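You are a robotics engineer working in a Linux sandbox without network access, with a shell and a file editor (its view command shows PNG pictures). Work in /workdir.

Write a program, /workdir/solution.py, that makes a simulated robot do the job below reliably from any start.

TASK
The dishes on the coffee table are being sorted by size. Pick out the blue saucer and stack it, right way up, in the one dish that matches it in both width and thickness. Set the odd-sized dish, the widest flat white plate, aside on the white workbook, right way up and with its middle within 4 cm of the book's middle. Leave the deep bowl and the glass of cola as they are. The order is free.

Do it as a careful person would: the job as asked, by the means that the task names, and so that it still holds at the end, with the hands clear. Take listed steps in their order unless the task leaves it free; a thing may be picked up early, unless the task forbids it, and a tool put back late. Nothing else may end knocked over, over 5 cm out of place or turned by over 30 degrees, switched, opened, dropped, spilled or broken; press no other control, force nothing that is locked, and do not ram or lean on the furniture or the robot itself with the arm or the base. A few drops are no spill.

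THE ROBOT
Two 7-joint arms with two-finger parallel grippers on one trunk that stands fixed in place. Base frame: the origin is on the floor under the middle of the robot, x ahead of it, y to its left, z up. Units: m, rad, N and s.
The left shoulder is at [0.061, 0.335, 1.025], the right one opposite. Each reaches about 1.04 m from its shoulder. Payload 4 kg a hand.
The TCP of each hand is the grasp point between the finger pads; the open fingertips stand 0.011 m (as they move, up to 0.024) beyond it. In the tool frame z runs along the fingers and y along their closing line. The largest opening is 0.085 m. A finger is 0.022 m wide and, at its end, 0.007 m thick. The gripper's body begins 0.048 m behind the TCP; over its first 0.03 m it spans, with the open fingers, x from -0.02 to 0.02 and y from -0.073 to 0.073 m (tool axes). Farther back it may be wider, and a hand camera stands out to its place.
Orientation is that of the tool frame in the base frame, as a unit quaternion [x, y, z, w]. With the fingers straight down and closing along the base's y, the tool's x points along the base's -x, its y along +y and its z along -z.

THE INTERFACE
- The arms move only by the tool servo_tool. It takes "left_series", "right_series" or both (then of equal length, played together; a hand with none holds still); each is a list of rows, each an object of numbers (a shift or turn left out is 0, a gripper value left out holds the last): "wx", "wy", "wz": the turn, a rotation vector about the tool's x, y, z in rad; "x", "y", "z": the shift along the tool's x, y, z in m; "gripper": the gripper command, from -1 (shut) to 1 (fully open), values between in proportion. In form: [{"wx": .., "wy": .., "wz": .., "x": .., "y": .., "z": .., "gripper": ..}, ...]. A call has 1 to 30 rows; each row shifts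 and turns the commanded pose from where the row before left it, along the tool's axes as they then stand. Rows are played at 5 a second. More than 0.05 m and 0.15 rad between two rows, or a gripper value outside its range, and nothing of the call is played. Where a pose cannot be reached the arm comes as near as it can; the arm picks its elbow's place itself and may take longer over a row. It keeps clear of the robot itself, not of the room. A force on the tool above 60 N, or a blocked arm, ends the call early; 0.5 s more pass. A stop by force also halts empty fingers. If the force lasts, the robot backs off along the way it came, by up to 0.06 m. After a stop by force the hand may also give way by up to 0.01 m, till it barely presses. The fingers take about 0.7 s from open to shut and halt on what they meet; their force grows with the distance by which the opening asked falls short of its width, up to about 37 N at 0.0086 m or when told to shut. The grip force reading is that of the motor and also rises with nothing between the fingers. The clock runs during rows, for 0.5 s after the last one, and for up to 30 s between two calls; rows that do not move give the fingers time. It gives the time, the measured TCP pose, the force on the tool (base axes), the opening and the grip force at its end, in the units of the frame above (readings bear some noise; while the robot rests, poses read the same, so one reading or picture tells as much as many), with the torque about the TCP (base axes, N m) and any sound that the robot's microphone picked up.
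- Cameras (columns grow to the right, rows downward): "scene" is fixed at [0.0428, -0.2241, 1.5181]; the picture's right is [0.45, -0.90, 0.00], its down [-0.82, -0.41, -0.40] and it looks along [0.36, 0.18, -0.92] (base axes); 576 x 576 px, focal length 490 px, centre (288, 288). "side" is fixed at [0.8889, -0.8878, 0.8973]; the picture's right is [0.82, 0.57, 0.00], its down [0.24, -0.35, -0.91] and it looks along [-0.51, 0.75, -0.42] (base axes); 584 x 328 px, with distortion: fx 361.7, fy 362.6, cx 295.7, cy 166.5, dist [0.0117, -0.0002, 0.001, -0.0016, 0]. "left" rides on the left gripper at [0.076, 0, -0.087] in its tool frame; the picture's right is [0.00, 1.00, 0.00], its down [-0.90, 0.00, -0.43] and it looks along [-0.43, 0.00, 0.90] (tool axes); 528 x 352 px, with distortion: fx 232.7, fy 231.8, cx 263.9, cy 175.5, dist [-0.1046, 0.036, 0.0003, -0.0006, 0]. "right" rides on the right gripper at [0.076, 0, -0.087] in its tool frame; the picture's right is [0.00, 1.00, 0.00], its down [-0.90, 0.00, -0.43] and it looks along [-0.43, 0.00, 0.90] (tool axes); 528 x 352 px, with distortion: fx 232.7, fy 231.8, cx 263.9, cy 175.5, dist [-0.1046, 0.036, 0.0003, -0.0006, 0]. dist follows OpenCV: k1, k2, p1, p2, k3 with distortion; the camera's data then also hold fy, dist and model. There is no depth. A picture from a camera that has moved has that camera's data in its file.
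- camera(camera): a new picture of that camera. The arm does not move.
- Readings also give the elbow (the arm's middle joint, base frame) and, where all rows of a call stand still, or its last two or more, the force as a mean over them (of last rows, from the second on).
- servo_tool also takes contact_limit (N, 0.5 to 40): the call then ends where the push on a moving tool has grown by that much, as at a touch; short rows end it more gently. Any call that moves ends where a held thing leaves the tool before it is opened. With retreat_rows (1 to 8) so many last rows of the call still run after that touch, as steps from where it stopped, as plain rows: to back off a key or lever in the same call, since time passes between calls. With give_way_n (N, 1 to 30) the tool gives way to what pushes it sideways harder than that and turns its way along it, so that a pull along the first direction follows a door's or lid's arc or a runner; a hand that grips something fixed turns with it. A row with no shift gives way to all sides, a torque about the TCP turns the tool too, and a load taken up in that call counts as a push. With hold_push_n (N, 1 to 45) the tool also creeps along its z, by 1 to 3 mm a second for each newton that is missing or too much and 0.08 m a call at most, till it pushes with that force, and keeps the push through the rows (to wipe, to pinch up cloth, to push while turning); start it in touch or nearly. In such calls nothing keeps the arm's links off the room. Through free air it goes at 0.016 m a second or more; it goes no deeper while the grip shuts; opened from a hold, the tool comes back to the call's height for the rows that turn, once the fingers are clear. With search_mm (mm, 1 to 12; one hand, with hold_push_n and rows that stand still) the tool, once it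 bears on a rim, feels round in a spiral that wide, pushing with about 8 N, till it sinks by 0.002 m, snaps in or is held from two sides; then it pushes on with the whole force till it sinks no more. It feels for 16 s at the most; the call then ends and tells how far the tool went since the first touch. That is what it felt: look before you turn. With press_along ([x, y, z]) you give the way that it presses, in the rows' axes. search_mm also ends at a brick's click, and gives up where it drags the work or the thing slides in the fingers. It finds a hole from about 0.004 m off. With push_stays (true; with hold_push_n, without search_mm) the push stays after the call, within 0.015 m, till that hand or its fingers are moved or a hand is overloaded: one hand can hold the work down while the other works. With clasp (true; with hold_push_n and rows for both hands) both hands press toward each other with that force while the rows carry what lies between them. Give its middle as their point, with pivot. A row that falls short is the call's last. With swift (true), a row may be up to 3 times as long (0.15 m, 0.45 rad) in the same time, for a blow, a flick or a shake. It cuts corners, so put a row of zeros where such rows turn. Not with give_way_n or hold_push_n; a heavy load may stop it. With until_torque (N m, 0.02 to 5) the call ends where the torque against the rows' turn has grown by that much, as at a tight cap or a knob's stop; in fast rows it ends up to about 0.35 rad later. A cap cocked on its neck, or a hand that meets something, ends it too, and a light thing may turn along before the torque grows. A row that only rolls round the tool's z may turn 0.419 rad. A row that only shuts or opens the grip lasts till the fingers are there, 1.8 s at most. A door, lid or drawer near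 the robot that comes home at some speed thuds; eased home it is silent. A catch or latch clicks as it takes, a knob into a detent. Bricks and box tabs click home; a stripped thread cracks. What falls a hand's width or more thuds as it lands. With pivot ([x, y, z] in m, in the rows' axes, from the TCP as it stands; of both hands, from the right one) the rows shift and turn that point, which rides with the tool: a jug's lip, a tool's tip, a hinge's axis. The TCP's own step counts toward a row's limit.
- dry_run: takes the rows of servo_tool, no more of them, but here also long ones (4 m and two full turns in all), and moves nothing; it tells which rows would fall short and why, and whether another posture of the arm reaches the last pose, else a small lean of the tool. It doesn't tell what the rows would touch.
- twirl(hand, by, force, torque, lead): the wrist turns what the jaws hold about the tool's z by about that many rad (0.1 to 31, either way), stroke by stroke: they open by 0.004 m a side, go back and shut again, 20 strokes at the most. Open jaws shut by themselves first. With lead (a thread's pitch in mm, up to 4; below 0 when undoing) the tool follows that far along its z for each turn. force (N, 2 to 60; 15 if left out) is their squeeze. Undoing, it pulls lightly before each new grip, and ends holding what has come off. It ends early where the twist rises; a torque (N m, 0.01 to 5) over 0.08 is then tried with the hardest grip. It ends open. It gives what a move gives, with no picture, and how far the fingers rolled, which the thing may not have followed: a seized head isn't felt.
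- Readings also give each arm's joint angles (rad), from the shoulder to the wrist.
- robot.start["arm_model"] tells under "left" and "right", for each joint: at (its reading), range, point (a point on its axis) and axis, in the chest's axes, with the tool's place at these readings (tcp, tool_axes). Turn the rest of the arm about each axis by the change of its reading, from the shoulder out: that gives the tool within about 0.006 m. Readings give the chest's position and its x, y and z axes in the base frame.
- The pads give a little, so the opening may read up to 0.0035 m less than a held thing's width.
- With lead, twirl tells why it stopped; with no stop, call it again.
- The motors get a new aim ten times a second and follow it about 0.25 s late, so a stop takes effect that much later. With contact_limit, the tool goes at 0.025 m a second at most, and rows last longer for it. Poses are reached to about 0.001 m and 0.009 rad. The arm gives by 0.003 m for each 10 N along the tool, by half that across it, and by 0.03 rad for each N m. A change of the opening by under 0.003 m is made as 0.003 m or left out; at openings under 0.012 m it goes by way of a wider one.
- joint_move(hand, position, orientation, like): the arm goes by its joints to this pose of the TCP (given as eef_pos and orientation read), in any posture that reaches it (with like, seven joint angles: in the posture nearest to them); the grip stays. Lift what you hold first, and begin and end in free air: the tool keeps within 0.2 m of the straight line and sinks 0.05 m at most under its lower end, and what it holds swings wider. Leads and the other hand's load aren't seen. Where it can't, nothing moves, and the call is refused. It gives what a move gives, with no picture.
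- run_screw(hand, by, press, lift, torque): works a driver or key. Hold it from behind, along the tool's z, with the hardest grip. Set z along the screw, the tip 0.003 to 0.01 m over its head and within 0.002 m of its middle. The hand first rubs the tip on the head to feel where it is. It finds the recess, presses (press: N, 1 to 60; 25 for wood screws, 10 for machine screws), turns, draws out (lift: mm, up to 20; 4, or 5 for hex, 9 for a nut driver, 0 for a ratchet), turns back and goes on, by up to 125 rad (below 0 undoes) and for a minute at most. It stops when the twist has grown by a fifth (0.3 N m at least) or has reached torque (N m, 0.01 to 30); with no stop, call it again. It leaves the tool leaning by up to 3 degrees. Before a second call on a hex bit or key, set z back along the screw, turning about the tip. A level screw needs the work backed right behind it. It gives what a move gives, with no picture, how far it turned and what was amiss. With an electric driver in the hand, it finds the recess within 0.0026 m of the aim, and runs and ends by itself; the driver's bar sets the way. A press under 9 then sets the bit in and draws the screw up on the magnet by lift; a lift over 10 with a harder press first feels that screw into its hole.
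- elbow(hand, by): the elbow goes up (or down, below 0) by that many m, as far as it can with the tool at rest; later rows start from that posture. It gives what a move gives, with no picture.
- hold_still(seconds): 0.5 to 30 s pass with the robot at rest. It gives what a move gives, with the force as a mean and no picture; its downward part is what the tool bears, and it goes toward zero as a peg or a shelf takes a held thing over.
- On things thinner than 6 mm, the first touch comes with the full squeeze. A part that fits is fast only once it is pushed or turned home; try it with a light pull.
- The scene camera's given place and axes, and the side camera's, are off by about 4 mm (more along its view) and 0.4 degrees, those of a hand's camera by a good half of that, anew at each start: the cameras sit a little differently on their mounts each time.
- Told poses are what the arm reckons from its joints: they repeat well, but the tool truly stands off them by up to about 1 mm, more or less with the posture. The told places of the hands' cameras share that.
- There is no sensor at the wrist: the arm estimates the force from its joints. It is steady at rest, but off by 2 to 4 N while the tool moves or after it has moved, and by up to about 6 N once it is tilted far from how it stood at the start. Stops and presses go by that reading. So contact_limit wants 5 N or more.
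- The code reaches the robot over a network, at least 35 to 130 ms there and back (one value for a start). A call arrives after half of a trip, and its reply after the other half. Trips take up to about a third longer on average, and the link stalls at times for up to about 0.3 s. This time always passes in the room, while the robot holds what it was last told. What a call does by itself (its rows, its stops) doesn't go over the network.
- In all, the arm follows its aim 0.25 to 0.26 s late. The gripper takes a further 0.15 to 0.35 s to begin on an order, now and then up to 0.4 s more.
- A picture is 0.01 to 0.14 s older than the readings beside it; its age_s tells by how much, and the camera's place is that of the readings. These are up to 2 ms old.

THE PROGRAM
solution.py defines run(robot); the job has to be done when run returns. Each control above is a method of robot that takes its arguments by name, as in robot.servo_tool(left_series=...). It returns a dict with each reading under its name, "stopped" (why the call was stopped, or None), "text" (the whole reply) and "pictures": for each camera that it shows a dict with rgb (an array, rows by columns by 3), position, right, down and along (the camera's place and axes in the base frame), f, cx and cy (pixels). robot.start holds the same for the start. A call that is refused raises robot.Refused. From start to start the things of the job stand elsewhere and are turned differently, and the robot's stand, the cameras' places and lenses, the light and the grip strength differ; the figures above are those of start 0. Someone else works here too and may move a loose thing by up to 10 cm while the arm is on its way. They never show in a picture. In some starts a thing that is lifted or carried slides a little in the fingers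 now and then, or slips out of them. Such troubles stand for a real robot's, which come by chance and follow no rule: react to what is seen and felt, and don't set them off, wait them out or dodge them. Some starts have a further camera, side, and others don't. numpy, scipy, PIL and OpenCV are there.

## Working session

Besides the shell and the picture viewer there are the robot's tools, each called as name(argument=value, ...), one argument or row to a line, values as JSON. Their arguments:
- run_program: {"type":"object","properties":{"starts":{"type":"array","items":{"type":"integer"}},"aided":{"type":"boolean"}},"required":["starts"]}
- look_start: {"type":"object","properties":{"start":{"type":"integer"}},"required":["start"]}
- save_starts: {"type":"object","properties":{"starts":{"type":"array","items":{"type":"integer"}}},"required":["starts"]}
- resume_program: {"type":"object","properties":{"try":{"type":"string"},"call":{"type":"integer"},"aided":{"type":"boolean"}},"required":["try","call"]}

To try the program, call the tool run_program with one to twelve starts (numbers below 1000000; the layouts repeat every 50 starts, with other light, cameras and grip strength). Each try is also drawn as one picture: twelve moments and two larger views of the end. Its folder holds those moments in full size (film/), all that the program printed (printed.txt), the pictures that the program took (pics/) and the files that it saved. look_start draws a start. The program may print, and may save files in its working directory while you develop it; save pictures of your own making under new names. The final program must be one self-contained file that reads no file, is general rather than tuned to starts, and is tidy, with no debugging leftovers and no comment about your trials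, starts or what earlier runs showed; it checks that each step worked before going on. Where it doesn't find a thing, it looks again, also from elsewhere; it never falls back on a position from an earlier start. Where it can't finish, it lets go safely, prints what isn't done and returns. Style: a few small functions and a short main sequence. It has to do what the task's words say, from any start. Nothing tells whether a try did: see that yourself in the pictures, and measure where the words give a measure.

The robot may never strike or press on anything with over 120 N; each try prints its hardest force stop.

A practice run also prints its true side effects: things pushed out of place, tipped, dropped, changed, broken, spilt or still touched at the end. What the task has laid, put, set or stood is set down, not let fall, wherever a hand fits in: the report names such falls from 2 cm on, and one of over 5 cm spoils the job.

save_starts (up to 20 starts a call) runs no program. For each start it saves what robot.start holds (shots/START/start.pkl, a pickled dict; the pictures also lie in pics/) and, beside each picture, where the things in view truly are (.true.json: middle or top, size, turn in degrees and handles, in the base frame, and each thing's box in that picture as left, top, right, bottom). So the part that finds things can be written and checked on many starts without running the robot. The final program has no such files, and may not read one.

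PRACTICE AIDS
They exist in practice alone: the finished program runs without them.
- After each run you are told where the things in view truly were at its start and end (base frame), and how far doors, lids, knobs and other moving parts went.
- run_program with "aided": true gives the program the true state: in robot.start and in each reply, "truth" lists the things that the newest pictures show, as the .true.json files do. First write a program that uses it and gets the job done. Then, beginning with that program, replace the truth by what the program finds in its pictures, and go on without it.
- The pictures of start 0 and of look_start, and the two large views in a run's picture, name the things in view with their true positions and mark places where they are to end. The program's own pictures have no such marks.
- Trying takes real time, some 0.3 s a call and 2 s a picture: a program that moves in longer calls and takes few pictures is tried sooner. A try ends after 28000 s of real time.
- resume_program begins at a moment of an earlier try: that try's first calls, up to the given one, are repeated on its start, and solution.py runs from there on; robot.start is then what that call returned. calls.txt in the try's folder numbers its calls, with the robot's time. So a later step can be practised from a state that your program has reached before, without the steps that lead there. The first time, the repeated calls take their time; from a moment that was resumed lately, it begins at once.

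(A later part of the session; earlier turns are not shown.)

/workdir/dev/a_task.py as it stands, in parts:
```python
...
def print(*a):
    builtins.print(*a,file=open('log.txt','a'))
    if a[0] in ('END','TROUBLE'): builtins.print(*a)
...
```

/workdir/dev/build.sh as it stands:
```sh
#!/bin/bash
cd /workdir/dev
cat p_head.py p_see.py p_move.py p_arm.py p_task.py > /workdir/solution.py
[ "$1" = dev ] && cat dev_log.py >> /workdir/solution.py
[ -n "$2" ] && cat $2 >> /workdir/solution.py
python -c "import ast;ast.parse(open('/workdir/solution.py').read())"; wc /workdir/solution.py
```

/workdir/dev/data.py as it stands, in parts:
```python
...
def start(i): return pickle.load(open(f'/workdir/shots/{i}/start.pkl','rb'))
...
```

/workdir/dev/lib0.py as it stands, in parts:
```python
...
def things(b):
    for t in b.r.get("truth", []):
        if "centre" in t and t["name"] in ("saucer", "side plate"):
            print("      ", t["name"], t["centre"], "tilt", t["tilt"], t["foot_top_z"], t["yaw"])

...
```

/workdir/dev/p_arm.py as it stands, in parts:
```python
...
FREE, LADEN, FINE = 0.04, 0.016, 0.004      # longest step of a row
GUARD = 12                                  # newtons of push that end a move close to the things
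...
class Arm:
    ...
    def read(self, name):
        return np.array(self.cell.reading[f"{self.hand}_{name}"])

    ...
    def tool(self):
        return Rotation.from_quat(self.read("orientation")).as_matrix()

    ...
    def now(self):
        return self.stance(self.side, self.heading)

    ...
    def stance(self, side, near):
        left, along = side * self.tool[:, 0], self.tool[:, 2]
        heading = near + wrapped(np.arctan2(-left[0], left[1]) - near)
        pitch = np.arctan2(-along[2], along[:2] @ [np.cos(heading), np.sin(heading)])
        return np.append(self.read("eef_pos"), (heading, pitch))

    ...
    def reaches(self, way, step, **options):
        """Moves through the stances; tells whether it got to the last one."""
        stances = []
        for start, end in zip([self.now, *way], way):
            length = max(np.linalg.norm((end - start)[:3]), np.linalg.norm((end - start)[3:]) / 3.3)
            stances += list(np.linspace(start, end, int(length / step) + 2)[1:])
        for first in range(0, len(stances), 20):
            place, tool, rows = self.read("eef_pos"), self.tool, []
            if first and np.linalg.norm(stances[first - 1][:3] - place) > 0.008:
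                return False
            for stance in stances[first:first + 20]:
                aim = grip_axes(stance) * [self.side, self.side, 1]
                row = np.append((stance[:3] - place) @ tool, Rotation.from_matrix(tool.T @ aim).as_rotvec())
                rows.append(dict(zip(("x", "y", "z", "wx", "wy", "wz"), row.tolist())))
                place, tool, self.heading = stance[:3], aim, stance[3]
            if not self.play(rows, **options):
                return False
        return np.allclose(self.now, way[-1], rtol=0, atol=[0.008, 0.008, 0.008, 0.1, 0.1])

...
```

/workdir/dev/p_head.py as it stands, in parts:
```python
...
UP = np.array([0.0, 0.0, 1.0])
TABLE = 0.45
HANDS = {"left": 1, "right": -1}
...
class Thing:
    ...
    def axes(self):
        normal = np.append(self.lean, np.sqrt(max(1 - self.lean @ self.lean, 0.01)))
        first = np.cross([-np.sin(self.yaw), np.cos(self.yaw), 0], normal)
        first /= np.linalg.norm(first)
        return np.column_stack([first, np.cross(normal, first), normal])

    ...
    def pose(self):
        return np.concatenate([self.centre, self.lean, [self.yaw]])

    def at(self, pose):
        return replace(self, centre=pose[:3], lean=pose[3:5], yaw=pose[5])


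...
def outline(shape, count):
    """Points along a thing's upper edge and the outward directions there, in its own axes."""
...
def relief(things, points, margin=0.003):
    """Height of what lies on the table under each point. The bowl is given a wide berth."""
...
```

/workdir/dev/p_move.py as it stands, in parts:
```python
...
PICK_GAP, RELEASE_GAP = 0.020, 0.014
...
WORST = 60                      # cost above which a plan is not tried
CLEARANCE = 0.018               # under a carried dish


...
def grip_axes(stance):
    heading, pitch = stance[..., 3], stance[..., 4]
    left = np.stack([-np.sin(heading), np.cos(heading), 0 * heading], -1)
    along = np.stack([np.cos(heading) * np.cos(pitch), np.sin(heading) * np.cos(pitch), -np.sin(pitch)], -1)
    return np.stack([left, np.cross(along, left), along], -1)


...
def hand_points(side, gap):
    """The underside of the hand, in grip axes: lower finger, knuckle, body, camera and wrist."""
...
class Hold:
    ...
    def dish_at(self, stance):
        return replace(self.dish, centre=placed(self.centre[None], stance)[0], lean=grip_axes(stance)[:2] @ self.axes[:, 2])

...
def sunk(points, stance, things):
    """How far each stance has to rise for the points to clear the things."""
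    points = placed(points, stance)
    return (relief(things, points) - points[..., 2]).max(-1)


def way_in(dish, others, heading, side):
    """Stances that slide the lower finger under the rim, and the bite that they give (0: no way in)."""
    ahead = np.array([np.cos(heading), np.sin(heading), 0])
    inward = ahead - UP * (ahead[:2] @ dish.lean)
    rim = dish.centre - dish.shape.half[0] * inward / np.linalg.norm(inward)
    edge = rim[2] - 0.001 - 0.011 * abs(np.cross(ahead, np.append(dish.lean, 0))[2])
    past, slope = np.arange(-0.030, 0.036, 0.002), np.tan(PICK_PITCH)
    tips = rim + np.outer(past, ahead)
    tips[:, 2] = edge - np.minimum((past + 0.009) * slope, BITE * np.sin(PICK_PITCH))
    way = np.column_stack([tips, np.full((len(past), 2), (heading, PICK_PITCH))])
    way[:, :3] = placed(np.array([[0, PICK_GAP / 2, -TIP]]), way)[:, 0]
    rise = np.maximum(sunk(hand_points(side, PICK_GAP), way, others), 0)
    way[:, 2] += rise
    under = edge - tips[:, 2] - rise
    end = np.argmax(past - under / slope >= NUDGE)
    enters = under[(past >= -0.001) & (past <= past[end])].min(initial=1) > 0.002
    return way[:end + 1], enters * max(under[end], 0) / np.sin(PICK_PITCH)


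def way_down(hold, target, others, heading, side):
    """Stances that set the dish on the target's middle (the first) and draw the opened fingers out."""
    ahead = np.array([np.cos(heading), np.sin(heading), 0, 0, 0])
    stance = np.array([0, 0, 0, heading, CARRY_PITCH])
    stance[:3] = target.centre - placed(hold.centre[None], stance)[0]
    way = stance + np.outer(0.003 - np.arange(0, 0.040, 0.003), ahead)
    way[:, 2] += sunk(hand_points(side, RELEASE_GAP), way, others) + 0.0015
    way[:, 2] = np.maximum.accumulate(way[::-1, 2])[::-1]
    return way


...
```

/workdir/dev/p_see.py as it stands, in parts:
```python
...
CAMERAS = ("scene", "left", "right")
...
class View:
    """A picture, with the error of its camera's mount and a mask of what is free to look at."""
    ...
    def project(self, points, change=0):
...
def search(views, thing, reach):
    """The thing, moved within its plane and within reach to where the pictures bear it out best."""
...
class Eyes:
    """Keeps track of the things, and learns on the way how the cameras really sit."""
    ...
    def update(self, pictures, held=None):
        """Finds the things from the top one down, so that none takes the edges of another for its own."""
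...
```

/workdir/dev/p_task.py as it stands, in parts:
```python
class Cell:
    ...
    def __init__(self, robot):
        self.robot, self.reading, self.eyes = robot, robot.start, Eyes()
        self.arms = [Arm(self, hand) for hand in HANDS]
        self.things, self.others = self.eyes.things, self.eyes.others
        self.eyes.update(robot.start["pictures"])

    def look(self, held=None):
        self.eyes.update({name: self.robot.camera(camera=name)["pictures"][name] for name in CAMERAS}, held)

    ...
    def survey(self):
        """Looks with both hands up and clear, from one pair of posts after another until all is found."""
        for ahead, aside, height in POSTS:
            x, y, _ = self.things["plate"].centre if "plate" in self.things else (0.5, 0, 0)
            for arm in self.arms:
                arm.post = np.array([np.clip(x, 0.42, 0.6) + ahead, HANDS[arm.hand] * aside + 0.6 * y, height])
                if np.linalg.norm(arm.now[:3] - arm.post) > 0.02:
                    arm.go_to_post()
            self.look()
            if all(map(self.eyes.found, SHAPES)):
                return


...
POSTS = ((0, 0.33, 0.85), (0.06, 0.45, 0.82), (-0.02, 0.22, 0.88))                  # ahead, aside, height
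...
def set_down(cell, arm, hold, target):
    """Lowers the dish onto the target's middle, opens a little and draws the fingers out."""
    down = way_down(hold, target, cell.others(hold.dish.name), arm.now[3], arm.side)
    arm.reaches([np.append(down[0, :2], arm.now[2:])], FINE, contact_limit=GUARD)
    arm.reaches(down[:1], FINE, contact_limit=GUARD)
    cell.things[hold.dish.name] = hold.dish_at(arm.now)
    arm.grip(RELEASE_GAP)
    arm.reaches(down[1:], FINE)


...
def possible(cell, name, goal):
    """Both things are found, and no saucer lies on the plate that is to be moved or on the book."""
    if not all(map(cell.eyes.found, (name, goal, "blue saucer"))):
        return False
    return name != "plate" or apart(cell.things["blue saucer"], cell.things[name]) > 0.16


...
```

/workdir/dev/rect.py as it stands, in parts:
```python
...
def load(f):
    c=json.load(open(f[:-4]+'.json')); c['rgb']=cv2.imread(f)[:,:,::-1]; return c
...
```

View /workdir/runs/016_start10/film.png

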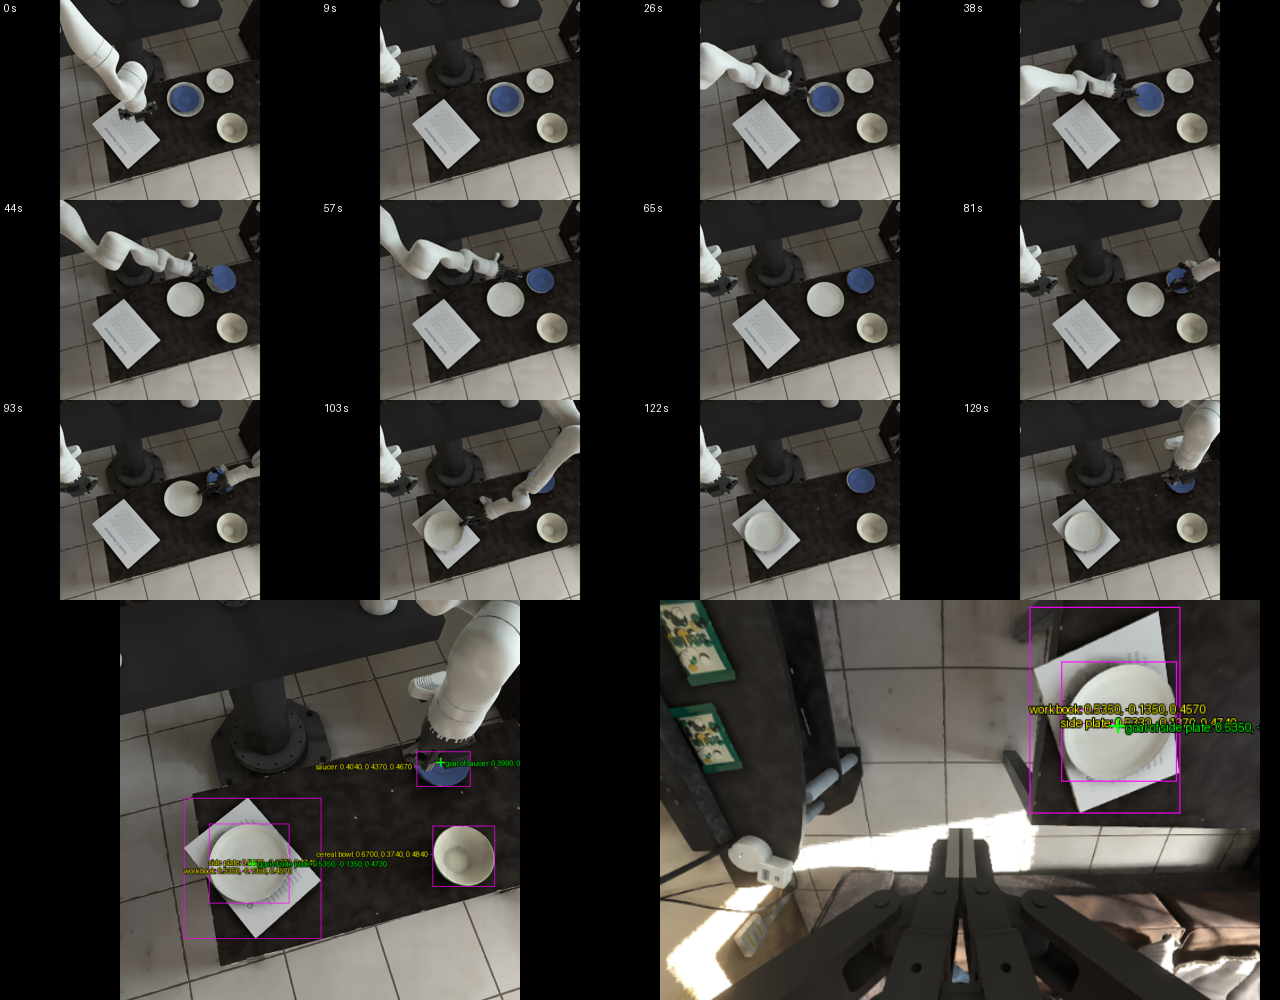

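```bash
cd /workdir/dev; python - <<'EOF'
s=open('p_move.py').read()
s=s.replace('''def way_in(dish, others, heading, side):''','''def with_berth(things, place):
    """The things, with those that are not under this place made taller so that the hand keeps off them."""
    return [replace(thing, centre=thing.centre + BERTH * UP * (relief([thing], place, 0.03) == TABLE))
            for thing in things]


def way_in(dish, others, heading, side):''')
s=s.replace("rise = np.maximum(sunk(hand_points(side, PICK_GAP), way, others), 0)","rise = np.maximum(sunk(hand_points(side, PICK_GAP), way, with_berth(others, dish.centre)), 0)")
s=s.replace("sunk(hand_points(side, RELEASE_GAP), way, others) + 0.0015","sunk(hand_points(side, RELEASE_GAP), way, with_berth(others, target.centre)) + 0.0015")
s=s.replace('''CLEARANCE = 0.018               # under a carried dish
''','''CLEARANCE, BERTH = 0.018, 0.008  # under a carried dish; between the hand and things beside the dish
''')
open('p_move.py','w').write(s)
s=open('p_arm.py').read()
s=s.replace('''                aim = grip_axes(stance) * [self.side, self.side, 1]
                row = np.append((stance[:3] - place) @ tool, Rotation.from_matrix(tool.T @ aim).as_rotvec())
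                rows.append(dict(zip(("x", "y", "z", "wx", "wy", "wz"), row.tolist())))
                place, tool, self.heading = stance[:3], aim, stance[3]
''','''                turn = Rotation.from_matrix(tool.T @ (grip_axes(stance) * [self.side, self.side, 1])).as_rotvec()
                turn /= max(np.linalg.norm(turn) / 0.145, 1)
                row = np.append((stance[:3] - place) @ tool, turn)
                rows.append(dict(zip(("x", "y", "z", "wx", "wy", "wz"), row.tolist())))
                place, tool, self.heading = stance[:3], tool @ Rotation.from_rotvec(turn).as_matrix(), stance[3]
''')
open('p_arm.py','w').write(s)
s=open('p_task.py').read()
s=s.replace('''        self.eyes.update(robot.start["pictures"])
''','''        self.eyes.update(robot.start["pictures"])
        x, y, _ = self.things["plate"].centre if "plate" in self.things else (0.5, 0, 0)
        self.middle = np.array([np.clip(x, 0.42, 0.6), 0.6 * y, 0])
''')
s=s.replace('''        for ahead, aside, height in POSTS:
            x, y, _ = self.things["plate"].centre if "plate" in self.things else (0.5, 0, 0)
            for arm in self.arms:
                arm.post = np.array([np.clip(x, 0.42, 0.6) + ahead, HANDS[arm.hand] * aside + 0.6 * y, height])
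''','''        for post in POSTS:
            for arm in self.arms:
                arm.post = self.middle + np.multiply(post, (1, HANDS[arm.hand], 1))
''')
s=s.replace('''    arm.reaches([np.append(down[0, :2], arm.now[2:])], FINE, contact_limit=GUARD)
    arm.reaches(down[:1], FINE, contact_limit=GUARD)
    cell.things[hold.dish.name] = hold.dish_at(arm.now)
''','''    arm.reaches([np.append(down[0, :2], arm.now[2:]), down[0]], FINE, contact_limit=GUARD)
    down[:, 2] += max(arm.now[2] - down[0, 2], 0)
    cell.things[hold.dish.name] = hold.dish_at(arm.now)
''')
s=s.replace("no saucer lies on the plate that is to be moved or on the book.","the plate is moved only once the saucer is off it.")
open('p_task.py','w').write(s)
EOF
./build.sh dev
cat > rep.py <<'EOF'
import sys,glob,re,os
for d in sorted(glob.glob(f'/workdir/runs/{sys.argv[1]}_*'),key=lambda d:int(re.search(r'start(\d+)',d).group(1))):
    L=open(d+'/log.txt').read().split('\n') if os.path.exists(d+'/log.txt') else []
    plans=[l[5:] for l in L if l.startswith('PLAN')]
    stops=[l.strip()[:230] for l in L if re.search(r'f \[[^\]]*\] +[a-zA-Z]',l)]
    print(d.split('/')[-1],'looks',sum(l.startswith('LOOK') for l in L),plans,open(d+'/printed.txt').read().strip().replace('\n',' / '))
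    for s in stops: print('     ',s)
EOF
```

```text
  857  5067 42134 /workdir/solution.py
```

run_program(
  starts=[22,23,24,25,26,27,28,29,10,60,63,67],
)

```text
start 22: the program ran to its end; ended at 181 s after 86 calls; force stops 0; side effects: none; picture: runs/017_start22/film.png
truly, at the start (base frame, m): saucer middle [0.5, 0.208, 0.466], turned -90.0 degrees; saucer top [0.492, 0.591, 0.456], turned -121.0 degrees; side plate middle [0.5, 0.208, 0.46], turned -90.0 degrees; workbook middle [0.598, -0.124, 0.457], turned -134.0 degrees; saucer middle [0.492, 0.591, 0.46], turned -121.0 degrees; cereal bowl middle [0.72, 0.368, 0.484], turned -90.0 degrees; coffee table middle [0.588, 0.218, 0.225], turned -92.0 degrees
truly, at the end (base frame, m): saucer middle [0.492, 0.585, 0.466], turned -58.0 degrees; saucer top [0.492, 0.59, 0.456], turned -120.0 degrees; side plate middle [0.598, -0.126, 0.474], turned -92.0 degrees; workbook middle [0.598, -0.124, 0.457], turned -134.0 degrees; saucer middle [0.492, 0.59, 0.46], turned -120.0 degrees; cereal bowl middle [0.72, 0.368, 0.484], turned -90.0 degrees
Trouble: the left hand did not get there: stopped in row 11 (left hand): the held thing left the tool; the commanded pose is now the measured one.

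start 23: the program ran to its end; ended at 125 s after 63 calls; force stops 0; side effects: none; picture: runs/017_start23/film.png
truly, at the start (base frame, m): saucer middle [0.636, -0.08, 0.466], turned -90.0 degrees; saucer top [0.62, 0.221, 0.456], turned -31.0 degrees; side plate middle [0.636, -0.08, 0.46], turned -90.0 degrees; workbook middle [0.756, -0.32, 0.457], turned -5.0 degrees; saucer middle [0.62, 0.221, 0.46], turned -31.0 degrees; cereal bowl middle [0.856, 0.08, 0.484], turned -90.0 degrees; coffee table middle [0.724, -0.07, 0.225], turned -92.0 degrees; glass middle [0.897, 0.321, 0.515], turned -90.0 degrees
truly, at the end (base frame, m): saucer middle [0.618, 0.219, 0.466], turned -31.0 degrees; saucer top [0.62, 0.222, 0.456], turned -29.0 degrees; side plate middle [0.759, -0.32, 0.474], turned -121.0 degrees; workbook middle [0.756, -0.32, 0.457], turned -5.0 degrees; saucer middle [0.62, 0.222, 0.46], turned -29.0 degrees

start 24: the program ran to its end; ended at 119 s after 65 calls; force stops 0; side effects: none; picture: runs/017_start24/film.png
truly, at the start (base frame, m): saucer middle [0.5, -0.083, 0.466], turned -90.0 degrees; saucer top [0.583, 0.243, 0.456], turned -92.0 degrees; side plate middle [0.5, -0.083, 0.46], turned -90.0 degrees; workbook middle [0.607, -0.422, 0.457], turned 55.0 degrees; saucer middle [0.583, 0.243, 0.46], turned -92.0 degrees; cereal bowl middle [0.72, 0.077, 0.484], turned -90.0 degrees; glass middle [0.761, 0.318, 0.515], turned -90.0 degrees
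truly, at the end (base frame, m): saucer middle [0.584, 0.241, 0.466], turned -90.0 degrees; saucer top [0.583, 0.243, 0.456], turned -92.0 degrees; side plate middle [0.609, -0.421, 0.474], turned -150.0 degrees; workbook middle [0.607, -0.422, 0.457], turned 55.0 degrees; saucer middle [0.583, 0.243, 0.46], turned -92.0 degrees; glass middle [0.761, 0.318, 0.515], turned -90.0 degrees

start 25: the program ran to its end; ended at 140 s after 72 calls; force stops 0; side effects: workbook tipped; workbook on the floor; workbook was pushed out of place; picture: runs/017_start25/film.png
truly, at the start (base frame, m): saucer middle [0.372, -0.03, 0.466], turned -90.0 degrees; saucer top [0.395, 0.184, 0.456], turned -161.0 degrees; side plate middle [0.372, -0.03, 0.46], turned -90.0 degrees; workbook middle [0.461, -0.385, 0.457], turned 176.0 degrees; cereal bowl middle [0.592, 0.13, 0.484], turned -90.0 degrees; saucer middle [0.395, 0.184, 0.46], turned -161.0 degrees; coffee table middle [0.46, -0.02, 0.225], turned -92.0 degrees; glass middle [0.633, 0.371, 0.515], turned -90.0 degrees
truly, at the end (base frame, m): saucer middle [0.395, 0.18, 0.466], turned -89.0 degrees; saucer top [0.395, 0.184, 0.456], turned -161.0 degrees; side plate middle [0.461, -0.386, 0.46], turned -88.0 degrees; workbook middle [0.605, -0.705, 0.007], turned 180.0 degrees; saucer middle [0.395, 0.184, 0.46], turned -161.0 degrees; cereal bowl middle [0.592, 0.13, 0.484], turned -90.0 degrees
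Not done: the plate is not seen to lie in the middle of the workbook.

start 26: the program ran to its end; ended at 123 s after 63 calls; force stops 0; side effects: none; picture: runs/017_start26/film.png
truly, at the start (base frame, m): saucer middle [0.5, -0.277, 0.466], turned -90.0 degrees; saucer top [0.435, 0.009, 0.456], turned -16.0 degrees; side plate middle [0.5, -0.277, 0.46], turned -90.0 degrees; workbook middle [0.654, -0.606, 0.457], turned 43.0 degrees; saucer middle [0.435, 0.009, 0.46], turned -16.0 degrees; cereal bowl middle [0.72, -0.117, 0.484], turned -90.0 degrees; glass middle [0.761, 0.124, 0.515], turned -90.0 degrees; coffee table middle [0.588, -0.267, 0.225], turned -92.0 degrees
truly, at the end (base frame, m): saucer middle [0.435, 0.005, 0.466], turned -92.0 degrees; saucer top [0.435, 0.009, 0.456], turned -16.0 degrees; side plate middle [0.655, -0.605, 0.474], turned -150.0 degrees; workbook middle [0.654, -0.606, 0.457], turned 43.0 degrees; saucer middle [0.435, 0.009, 0.46], turned -16.0 degrees; glass middle [0.761, 0.124, 0.515], turned -90.0 degrees

start 27: the program ran to its end; ended at 128 s after 63 calls; force stops 0; side effects: none; picture: runs/017_start27/film.png
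truly, at the start (base frame, m): saucer middle [0.468, -0.03, 0.466], turned -90.0 degrees; saucer top [0.467, 0.259, 0.456], turned 93.0 degrees; side plate middle [0.468, -0.03, 0.46], turned -90.0 degrees; workbook middle [0.607, -0.344, 0.457], turned -2.0 degrees; saucer middle [0.467, 0.259, 0.46], turned 93.0 degrees; cereal bowl middle [0.688, 0.13, 0.484], turned -90.0 degrees; coffee table middle [0.556, -0.02, 0.225], turned -92.0 degrees; glass middle [0.729, 0.371, 0.515], turned -90.0 degrees
truly, at the end (base frame, m): saucer middle [0.463, 0.252, 0.466], turned -90.0 degrees; saucer top [0.466, 0.255, 0.456], turned 92.0 degrees; side plate middle [0.609, -0.347, 0.474], turned -74.0 degrees; workbook middle [0.607, -0.344, 0.457], turned -2.0 degrees; saucer middle [0.466, 0.255, 0.46], turned 92.0 degrees; glass middle [0.729, 0.371, 0.515], turned -90.0 degrees

start 28: the program ran to its end; ended at 171 s after 80 calls; force stops 0; side effects: none; picture: runs/017_start28/film.png
truly, at the start (base frame, m): saucer middle [0.55, -0.079, 0.466], turned -90.0 degrees; saucer top [0.642, 0.269, 0.456], turned -66.0 degrees; side plate middle [0.55, -0.079, 0.46], turned -90.0 degrees; workbook middle [0.671, -0.346, 0.457], turned 174.0 degrees; saucer middle [0.642, 0.269, 0.46], turned -66.0 degrees; cereal bowl middle [0.77, 0.081, 0.484], turned -90.0 degrees; glass middle [0.811, 0.322, 0.515], turned -90.0 degrees; coffee table middle [0.638, -0.069, 0.225], turned -92.0 degrees
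truly, at the end (base frame, m): saucer middle [0.639, 0.268, 0.466], turned -17.0 degrees; saucer top [0.642, 0.269, 0.456], turned -67.0 degrees; side plate middle [0.676, -0.345, 0.474], turned -92.0 degrees; workbook middle [0.671, -0.346, 0.457], turned 174.0 degrees; saucer middle [0.642, 0.269, 0.46], turned -67.0 degrees; glass middle [0.811, 0.322, 0.515], turned -90.0 degrees
Trouble: the fingers missed the plate.

start 29: the program ran to its end; ended at 123 s after 63 calls; force stops 0; side effects: none; picture: runs/017_start29/film.png
truly, at the start (base frame, m): saucer middle [0.327, -0.03, 0.466], turned -90.0 degrees; saucer top [0.351, 0.301, 0.456], turned 178.0 degrees; side plate middle [0.327, -0.03, 0.46], turned -90.0 degrees; workbook middle [0.348, -0.32, 0.457], turned -175.0 degrees; cereal bowl middle [0.547, 0.13, 0.484], turned -90.0 degrees; glass middle [0.588, 0.371, 0.515], turned -90.0 degrees; saucer middle [0.351, 0.301, 0.46], turned 178.0 degrees; coffee table middle [0.415, -0.02, 0.225], turned -92.0 degrees
truly, at the end (base frame, m): saucer middle [0.351, 0.298, 0.466], turned -91.0 degrees; saucer top [0.35, 0.301, 0.456], turned 179.0 degrees; side plate middle [0.348, -0.321, 0.474], turned -90.0 degrees; workbook middle [0.348, -0.32, 0.457], turned -175.0 degrees; glass middle [0.588, 0.371, 0.515], turned -90.0 degrees; saucer middle [0.35, 0.301, 0.46], turned 179.0 degrees; cereal bowl middle [0.547, 0.13, 0.484], turned -90.0 degrees

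start 10: the program ran to its end; ended at 122 s after 62 calls; force stops 0; side effects: none; picture: runs/017_start10/film.png
truly, at the start (base frame, m): saucer middle [0.45, 0.214, 0.466], turned -90.0 degrees; saucer top [0.399, 0.433, 0.456], turned -29.0 degrees; side plate middle [0.45, 0.214, 0.46], turned -90.0 degrees; workbook middle [0.535, -0.135, 0.457], turned -155.0 degrees; glass middle [0.711, 0.615, 0.515], turned -90.0 degrees; cereal bowl middle [0.67, 0.374, 0.484], turned -90.0 degrees; saucer middle [0.399, 0.433, 0.46], turned -29.0 degrees; coffee table middle [0.538, 0.224, 0.225], turned -92.0 degrees
truly, at the end (base frame, m): saucer middle [0.397, 0.431, 0.466], turned -92.0 degrees; saucer top [0.399, 0.433, 0.456], turned -29.0 degrees; side plate middle [0.535, -0.136, 0.474], turned -78.0 degrees; workbook middle [0.535, -0.135, 0.457], turned -155.0 degrees; saucer middle [0.399, 0.433, 0.46], turned -29.0 degrees; cereal bowl middle [0.67, 0.374, 0.484], turned -90.0 degrees

start 60: the program ran to its end; ended at 121 s after 62 calls; force stops 0; side effects: none; picture: runs/017_start60/film.png
truly, at the start (base frame, m): saucer middle [0.45, 0.214, 0.466], turned -90.0 degrees; saucer top [0.399, 0.433, 0.456], turned -29.0 degrees; side plate middle [0.45, 0.214, 0.46], turned -90.0 degrees; workbook middle [0.535, -0.135, 0.457], turned -155.0 degrees; saucer middle [0.399, 0.433, 0.46], turned -29.0 degrees; glass middle [0.711, 0.615, 0.515], turned -90.0 degrees; cereal bowl middle [0.67, 0.374, 0.484], turned -90.0 degrees; coffee table middle [0.538, 0.224, 0.225], turned -92.0 degrees
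truly, at the end (base frame, m): saucer middle [0.396, 0.427, 0.467], turned -90.0 degrees; saucer top [0.399, 0.433, 0.456], turned -29.0 degrees; side plate middle [0.535, -0.136, 0.474], turned -78.0 degrees; workbook middle [0.535, -0.135, 0.457], turned -155.0 degrees; saucer middle [0.399, 0.433, 0.46], turned -29.0 degrees; cereal bowl middle [0.67, 0.374, 0.484], turned -90.0 degrees

start 63: the program ran to its end; ended at 126 s after 64 calls; force stops 0; side effects: none; picture: runs/017_start63/film.png
truly, at the start (base frame, m): saucer middle [0.531, -0.03, 0.466], turned -90.0 degrees; saucer top [0.537, 0.235, 0.456], turned -87.0 degrees; side plate middle [0.531, -0.03, 0.46], turned -90.0 degrees; workbook middle [0.621, -0.375, 0.457], turned 151.0 degrees; saucer middle [0.537, 0.235, 0.46], turned -87.0 degrees; cereal bowl middle [0.751, 0.13, 0.484], turned -90.0 degrees; coffee table middle [0.619, -0.02, 0.225], turned -92.0 degrees; glass middle [0.792, 0.371, 0.515], turned -90.0 degrees
truly, at the end (base frame, m): saucer middle [0.535, 0.232, 0.466], turned -74.0 degrees; saucer top [0.538, 0.234, 0.456], turned -88.0 degrees; side plate middle [0.621, -0.377, 0.474], turned -90.0 degrees; workbook middle [0.621, -0.375, 0.457], turned 151.0 degrees; saucer middle [0.538, 0.234, 0.46], turned -88.0 degrees; glass middle [0.792, 0.371, 0.515], turned -90.0 degrees

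start 67: the program ran to its end; ended at 124 s after 63 calls; force stops 0; side effects: none; picture: runs/017_start67/film.png
truly, at the start (base frame, m): saucer middle [0.323, 0.02, 0.466], turned -90.0 degrees; saucer top [0.422, 0.416, 0.456], turned -171.0 degrees; side plate middle [0.323, 0.02, 0.46], turned -90.0 degrees; workbook middle [0.345, -0.252, 0.457], turned -173.0 degrees; glass middle [0.584, 0.421, 0.515], turned -90.0 degrees; saucer middle [0.422, 0.416, 0.46], turned -171.0 degrees; cereal bowl middle [0.543, 0.18, 0.484], turned -90.0 degrees; coffee table middle [0.411, 0.03, 0.225], turned -92.0 degrees
truly, at the end (base frame, m): saucer middle [0.422, 0.411, 0.466], turned -106.0 degrees; saucer top [0.422, 0.415, 0.456], turned -171.0 degrees; side plate middle [0.344, -0.254, 0.474], turned -91.0 degrees; workbook middle [0.345, -0.252, 0.457], turned -173.0 degrees; glass middle [0.584, 0.421, 0.515], turned -90.0 degrees; saucer middle [0.422, 0.415, 0.46], turned -171.0 degrees; cereal bowl middle [0.543, 0.18, 0.484], turned -90.0 degrees
```

```bash
cd /workdir/runs; python ../dev/rep.py 017; sed -n '/PLAN plate/,$p' 017_start25/log.txt | grep -v 'bowl  \|saucer  \|saucer 0'
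```

```text
017_start10 looks 9 ["blue saucer ('right', 1, 75)", "plate ('left', -1, -105)"] 
017_start22 looks 12 ["blue saucer ('left', -1, -300)", "blue saucer ('left', -1, -300)", "plate ('left', -1, -90)"] Trouble: the left hand did not get there: stopped in row 11 (left hand): the held thing left the tool; the commanded pose is now the measured one.
      49.4 left 20 rows   at [0.4764 0.2646 0.5333] h -291 p 31 gap 0.0 f [ 0. -1.  1.] stopped in row 11 (left hand): the held thing left the tool; the commanded pose is now the measured one
017_start23 looks 9 ["blue saucer ('left', -1, -30)", "plate ('right', 1, 15)"] 
017_start24 looks 9 ["blue saucer ('right', 1, 90)", "plate ('right', 1, 90)"] 
017_start25 looks 11 ["blue saucer ('right', 1, 90)", "plate ('left', -1, -75)"] Not done: the plate is not seen to lie in the middle of the workbook.
017_start26 looks 9 ["blue saucer ('right', 1, 90)", "plate ('right', 1, 60)"] 
017_start27 looks 9 ["blue saucer ('right', 1, 60)", "plate ('left', -1, -75)"] 
017_start28 looks 11 ["blue saucer ('left', -1, -45)", "plate ('right', -1, -45)", "plate ('right', 1, 45)"] Trouble: the fingers missed the plate.
017_start29 looks 9 ["blue saucer ('right', 1, 90)", "plate ('left', -1, -90)"] 
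017_start60 looks 9 ["blue saucer ('right', 1, 75)", "plate ('left', -1, -105)"] 
017_start63 looks 9 ["blue saucer ('left', 1, 45)", "plate ('left', -1, -60)"] 
017_start67 looks 9 ["blue saucer ('right', 1, 90)", "plate ('left', -1, -105)"] 
PLAN plate ('left', -1, -75)
    72.3 left 1 rows G  at [0.4193 0.3112 0.8499] h -90 p 90 gap 0.0201 f [-0. -2.  0.]  
    76.3 left 15 rows   at [0.3317 0.1225 0.5623] h -75 p 48 gap 0.0201 f [ 0. -2.  2.]  
LOOK 5 t=76 held=None
      plate        2.66 [ 0.3724 -0.0305  0.46  ] tilt 0
      workbook     2.34 [ 0.4604 -0.3854  0.457 ] tilt 0
    82.4 left 13 rows  {'contact_limit': 12} at [0.3373 0.1034 0.5164] h -75 p 48 gap 0.0201 f [-1. -2.  0.]  
    87.0 left 20 rows  {'contact_limit': 12} at [0.3459 0.0672 0.4904] h -75 p 48 gap 0.0201 f [-1. -2. -1.]  
    88.6 left 5 rows  {'contact_limit': 12} at [0.3485 0.0594 0.4857] h -75 p 48 gap 0.0204 f [-1. -2. -0.]  
    90.0 left 1 rows G  at [0.3487 0.0587 0.4866] h -75 p 48 gap 0.0053 f [-1. -3.  1.]  
    93.6 left 15 rows   at [0.3487 0.059  0.5099] h -75 p 32 gap 0.0041 f [-2. -2. -1.]  
LOOK 6 t=94 held=plate
      plate        0.69 [ 0.3771 -0.0463  0.4833] tilt 5
      workbook     2.21 [ 0.4602 -0.3853  0.457 ] tilt 0
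   100.8 left 20 rows   at [ 0.4009 -0.1567  0.5251] h -75 p 31 gap 0.0048 f [-0. -2. -3.]  
   103.7 left 11 rows   at [ 0.4314 -0.2818  0.5217] h -75 p 31 gap 0.0048 f [ 0. -2. -2.]  
LOOK 7 t=104 held=plate
      plate        0.49 [ 0.4631 -0.3861  0.4992] tilt 3
      workbook     0.04 [ 0.4602 -0.3853  0.457 ] tilt 0
   108.3 left 9 rows  {'contact_limit': 12} at [ 0.4286 -0.2837  0.4907] h -75 p 31 gap 0.0032 f [-2. -2. -0.]  
   109.5 left 1 rows G  at [ 0.4289 -0.2837  0.4906] h -75 p 31 gap 0.0139 f [-2. -2. -0.]  
   113.3 left 16 rows   at [ 0.419  -0.2474  0.4775] h -75 p 31 gap 0.0139 f [-0. -2.  1.]  
   115.5 left 4 rows   at [ 0.4126 -0.2282  0.5224] h -75 p 31 gap 0.0139 f [ 0. -2. -0.]  
   120.3 left 20 rows   at [0.4331 0.0402 0.76  ] h -82 p 90 gap 0.0139 f [-0. -1.  0.]  
   123.6 left 10 rows   at [0.4209 0.3107 0.8511] h -90 p 90 gap 0.0139 f [-1. -1. -1.]  
   125.6 left 1 rows G  at [0.42   0.3119 0.8508] h -90 p 90 gap 0.0 f [-0. -1. -0.]  
LOOK 8 t=126 held=None
      plate        1.57 [ 0.4596 -0.3852  0.4677] tilt 3
      workbook     0.08 [ 0.4602 -0.3853  0.457 ] tilt 0
   129.8 left 5 rows   at [0.48   0.4318 0.8198] h -90 p 90 gap 0.0 f [0. 0. 1.]  
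   131.6 right 5 rows   at [ 0.4805 -0.4693  0.8197] h 90 p 90 gap 0.0 f [-0.  0.  0.]  
LOOK 9 t=132 held=None
      plate        2.00 [ 0.4601 -0.3863  0.4652] tilt 2
      workbook     0.14 [ 0.4602 -0.3853  0.457 ] tilt 0
   136.7 left 9 rows   at [0.4001 0.2016 0.8797] h -90 p 90 gap 0.0 f [-1. -1.  1.]  
   139.2 right 9 rows   at [ 0.3997 -0.2382  0.8798] h 90 p 90 gap 0.0 f [-0.  1. -1.]  
LOOK 10 t=139 held=None
      plate        1.67 [ 0.4596 -0.3839  0.4661] tilt 2
      workbook     0.13 [ 0.4602 -0.3853  0.457 ] tilt 0
```

View /workdir/runs/017_start25/film.png

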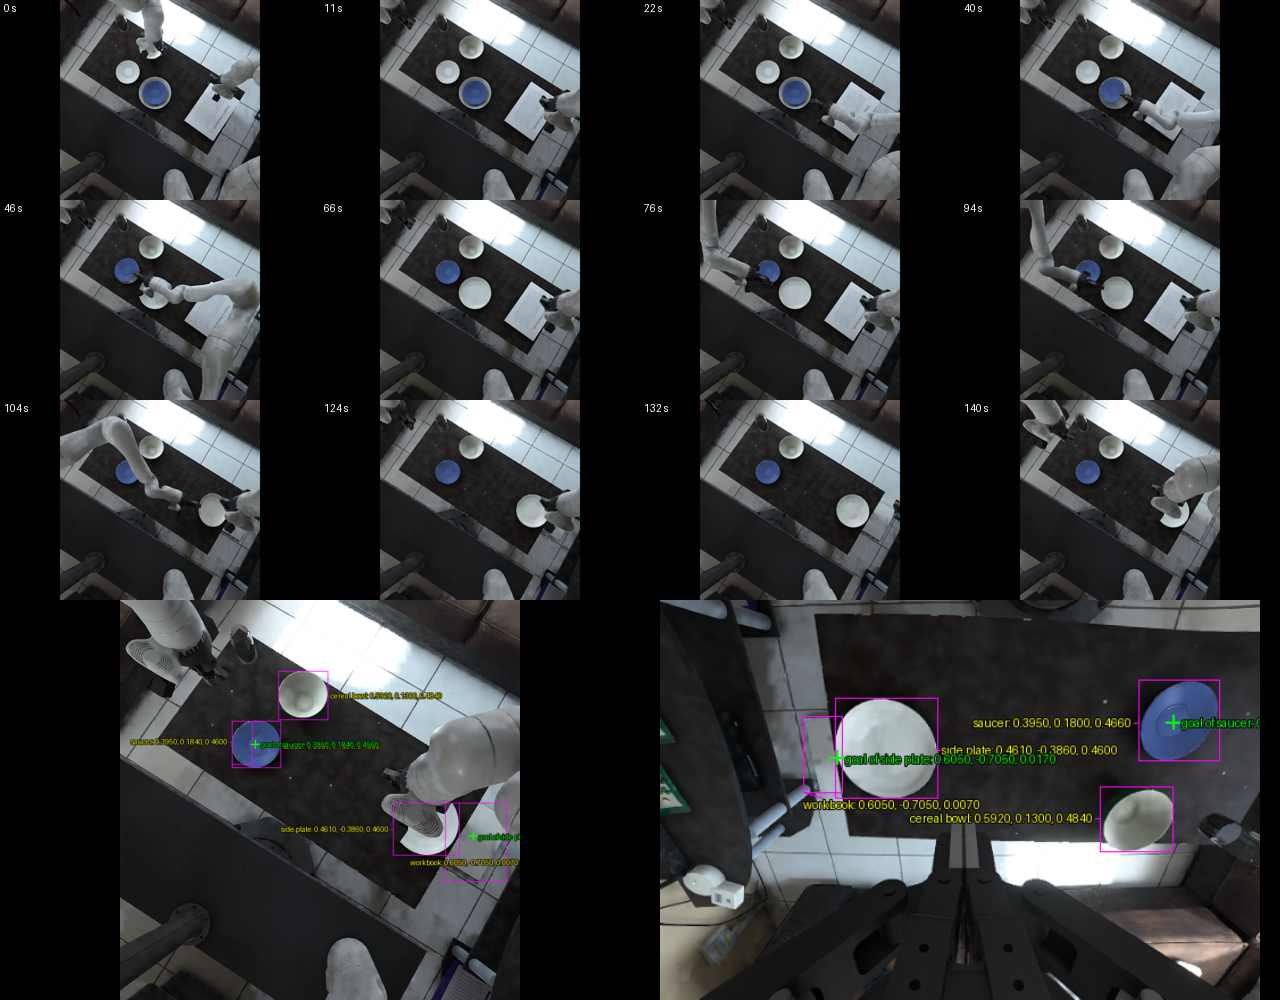

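```bash
cd /workdir/dev; cat > show2.py <<'EOF'
import sys,pickle,numpy as np,cv2
exec(open('p_head.py').read()+open('p_see.py').read())
rows=[]
for a in sys.argv[1:]:
    run,k=a.split(':'); l=pickle.load(open(f'/workdir/runs/{run}/look{int(k):02d}.pkl','rb'))
    try: after=pickle.load(open(f'/workdir/runs/{run}/look{int(k)+1:02d}.pkl','rb'))
    except: after=None
    E=Eyes(); E.things={n:Thing(n,None).at(p) for n,p in l['before'].items()}; E.mounts[:]=l['mounts']; E.doubt=l['doubt']
    E.update(l['pics'],l['held']); ims=[]
    for c,m in zip(CAMERAS,E.mounts):
        v=View(c,l['pics'][c],m); im=np.array(l['pics'][c]['rgb']).astype(np.uint8).copy()
        for t in E.things.values():
            p=v.project(t.centre+outline(t.shape,40)[0]@t.axes.T)
            for q in p:
                if abs(q).max()<2000: cv2.circle(im,tuple(np.int32(np.round(q))),1,(255,0,0),-1)
        if c=='scene': im=cv2.resize(im,(440,440),interpolation=cv2.INTER_AREA)
        else: im=cv2.resize(im,(660,440))
        ims.append(im)
    rows.append(np.hstack(ims)); print(a,[(n,round(t.score,2),t.pose.round(3).tolist()) for n,t in E.things.items()])
cv2.imwrite('/tmp/a.png',np.vstack(rows)[...,::-1])
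EOF
python show2.py 017_start25:5 017_start25:6 017_start25:7
```

```text
017_start25:5 [('blue saucer', np.float32(0.86), [0.395, 0.179, 0.476, -0.002, 0.017, 0.0]), ('plate', np.float32(2.66), [0.372, -0.03, 0.47, -0.0, -0.0, -0.001]), ('white saucer', np.float32(0.1), [0.394, 0.184, 0.47, -0.0, 0.0, 0.0]), ('bowl', np.float32(1.86), [0.593, 0.13, 0.518, 0.0, -0.0, -0.0]), ('workbook', np.float32(2.34), [0.46, -0.385, 0.464, 0.0, 0.0, 3.068])]
017_start25:6 [('blue saucer', np.float32(0.58), [0.395, 0.179, 0.476, -0.002, 0.017, 0.0]), ('plate', np.float32(0.69), [0.377, -0.047, 0.493, 0.034, -0.083, -0.001]), ('white saucer', np.float32(0.0), [0.394, 0.184, 0.47, -0.0, 0.0, 0.0]), ('bowl', np.float32(1.76), [0.592, 0.13, 0.518, -0.0, -0.0, -0.0]), ('workbook', np.float32(2.21), [0.46, -0.385, 0.464, 0.0, -0.001, 3.069])]
017_start25:7 [('blue saucer', np.float32(0.5), [0.395, 0.18, 0.476, 0.0, 0.015, 0.0]), ('plate', np.float32(0.49), [0.464, -0.386, 0.509, 0.043, 0.022, -0.001]), ('white saucer', np.float32(0.0), [0.394, 0.184, 0.47, -0.0, 0.0, 0.0]), ('bowl', np.float32(1.82), [0.593, 0.13, 0.518, 0.0, -0.0, -0.0]), ('workbook', np.float32(0.04), [0.46, -0.385, 0.464, 0.0, -0.001, 3.069])]
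```

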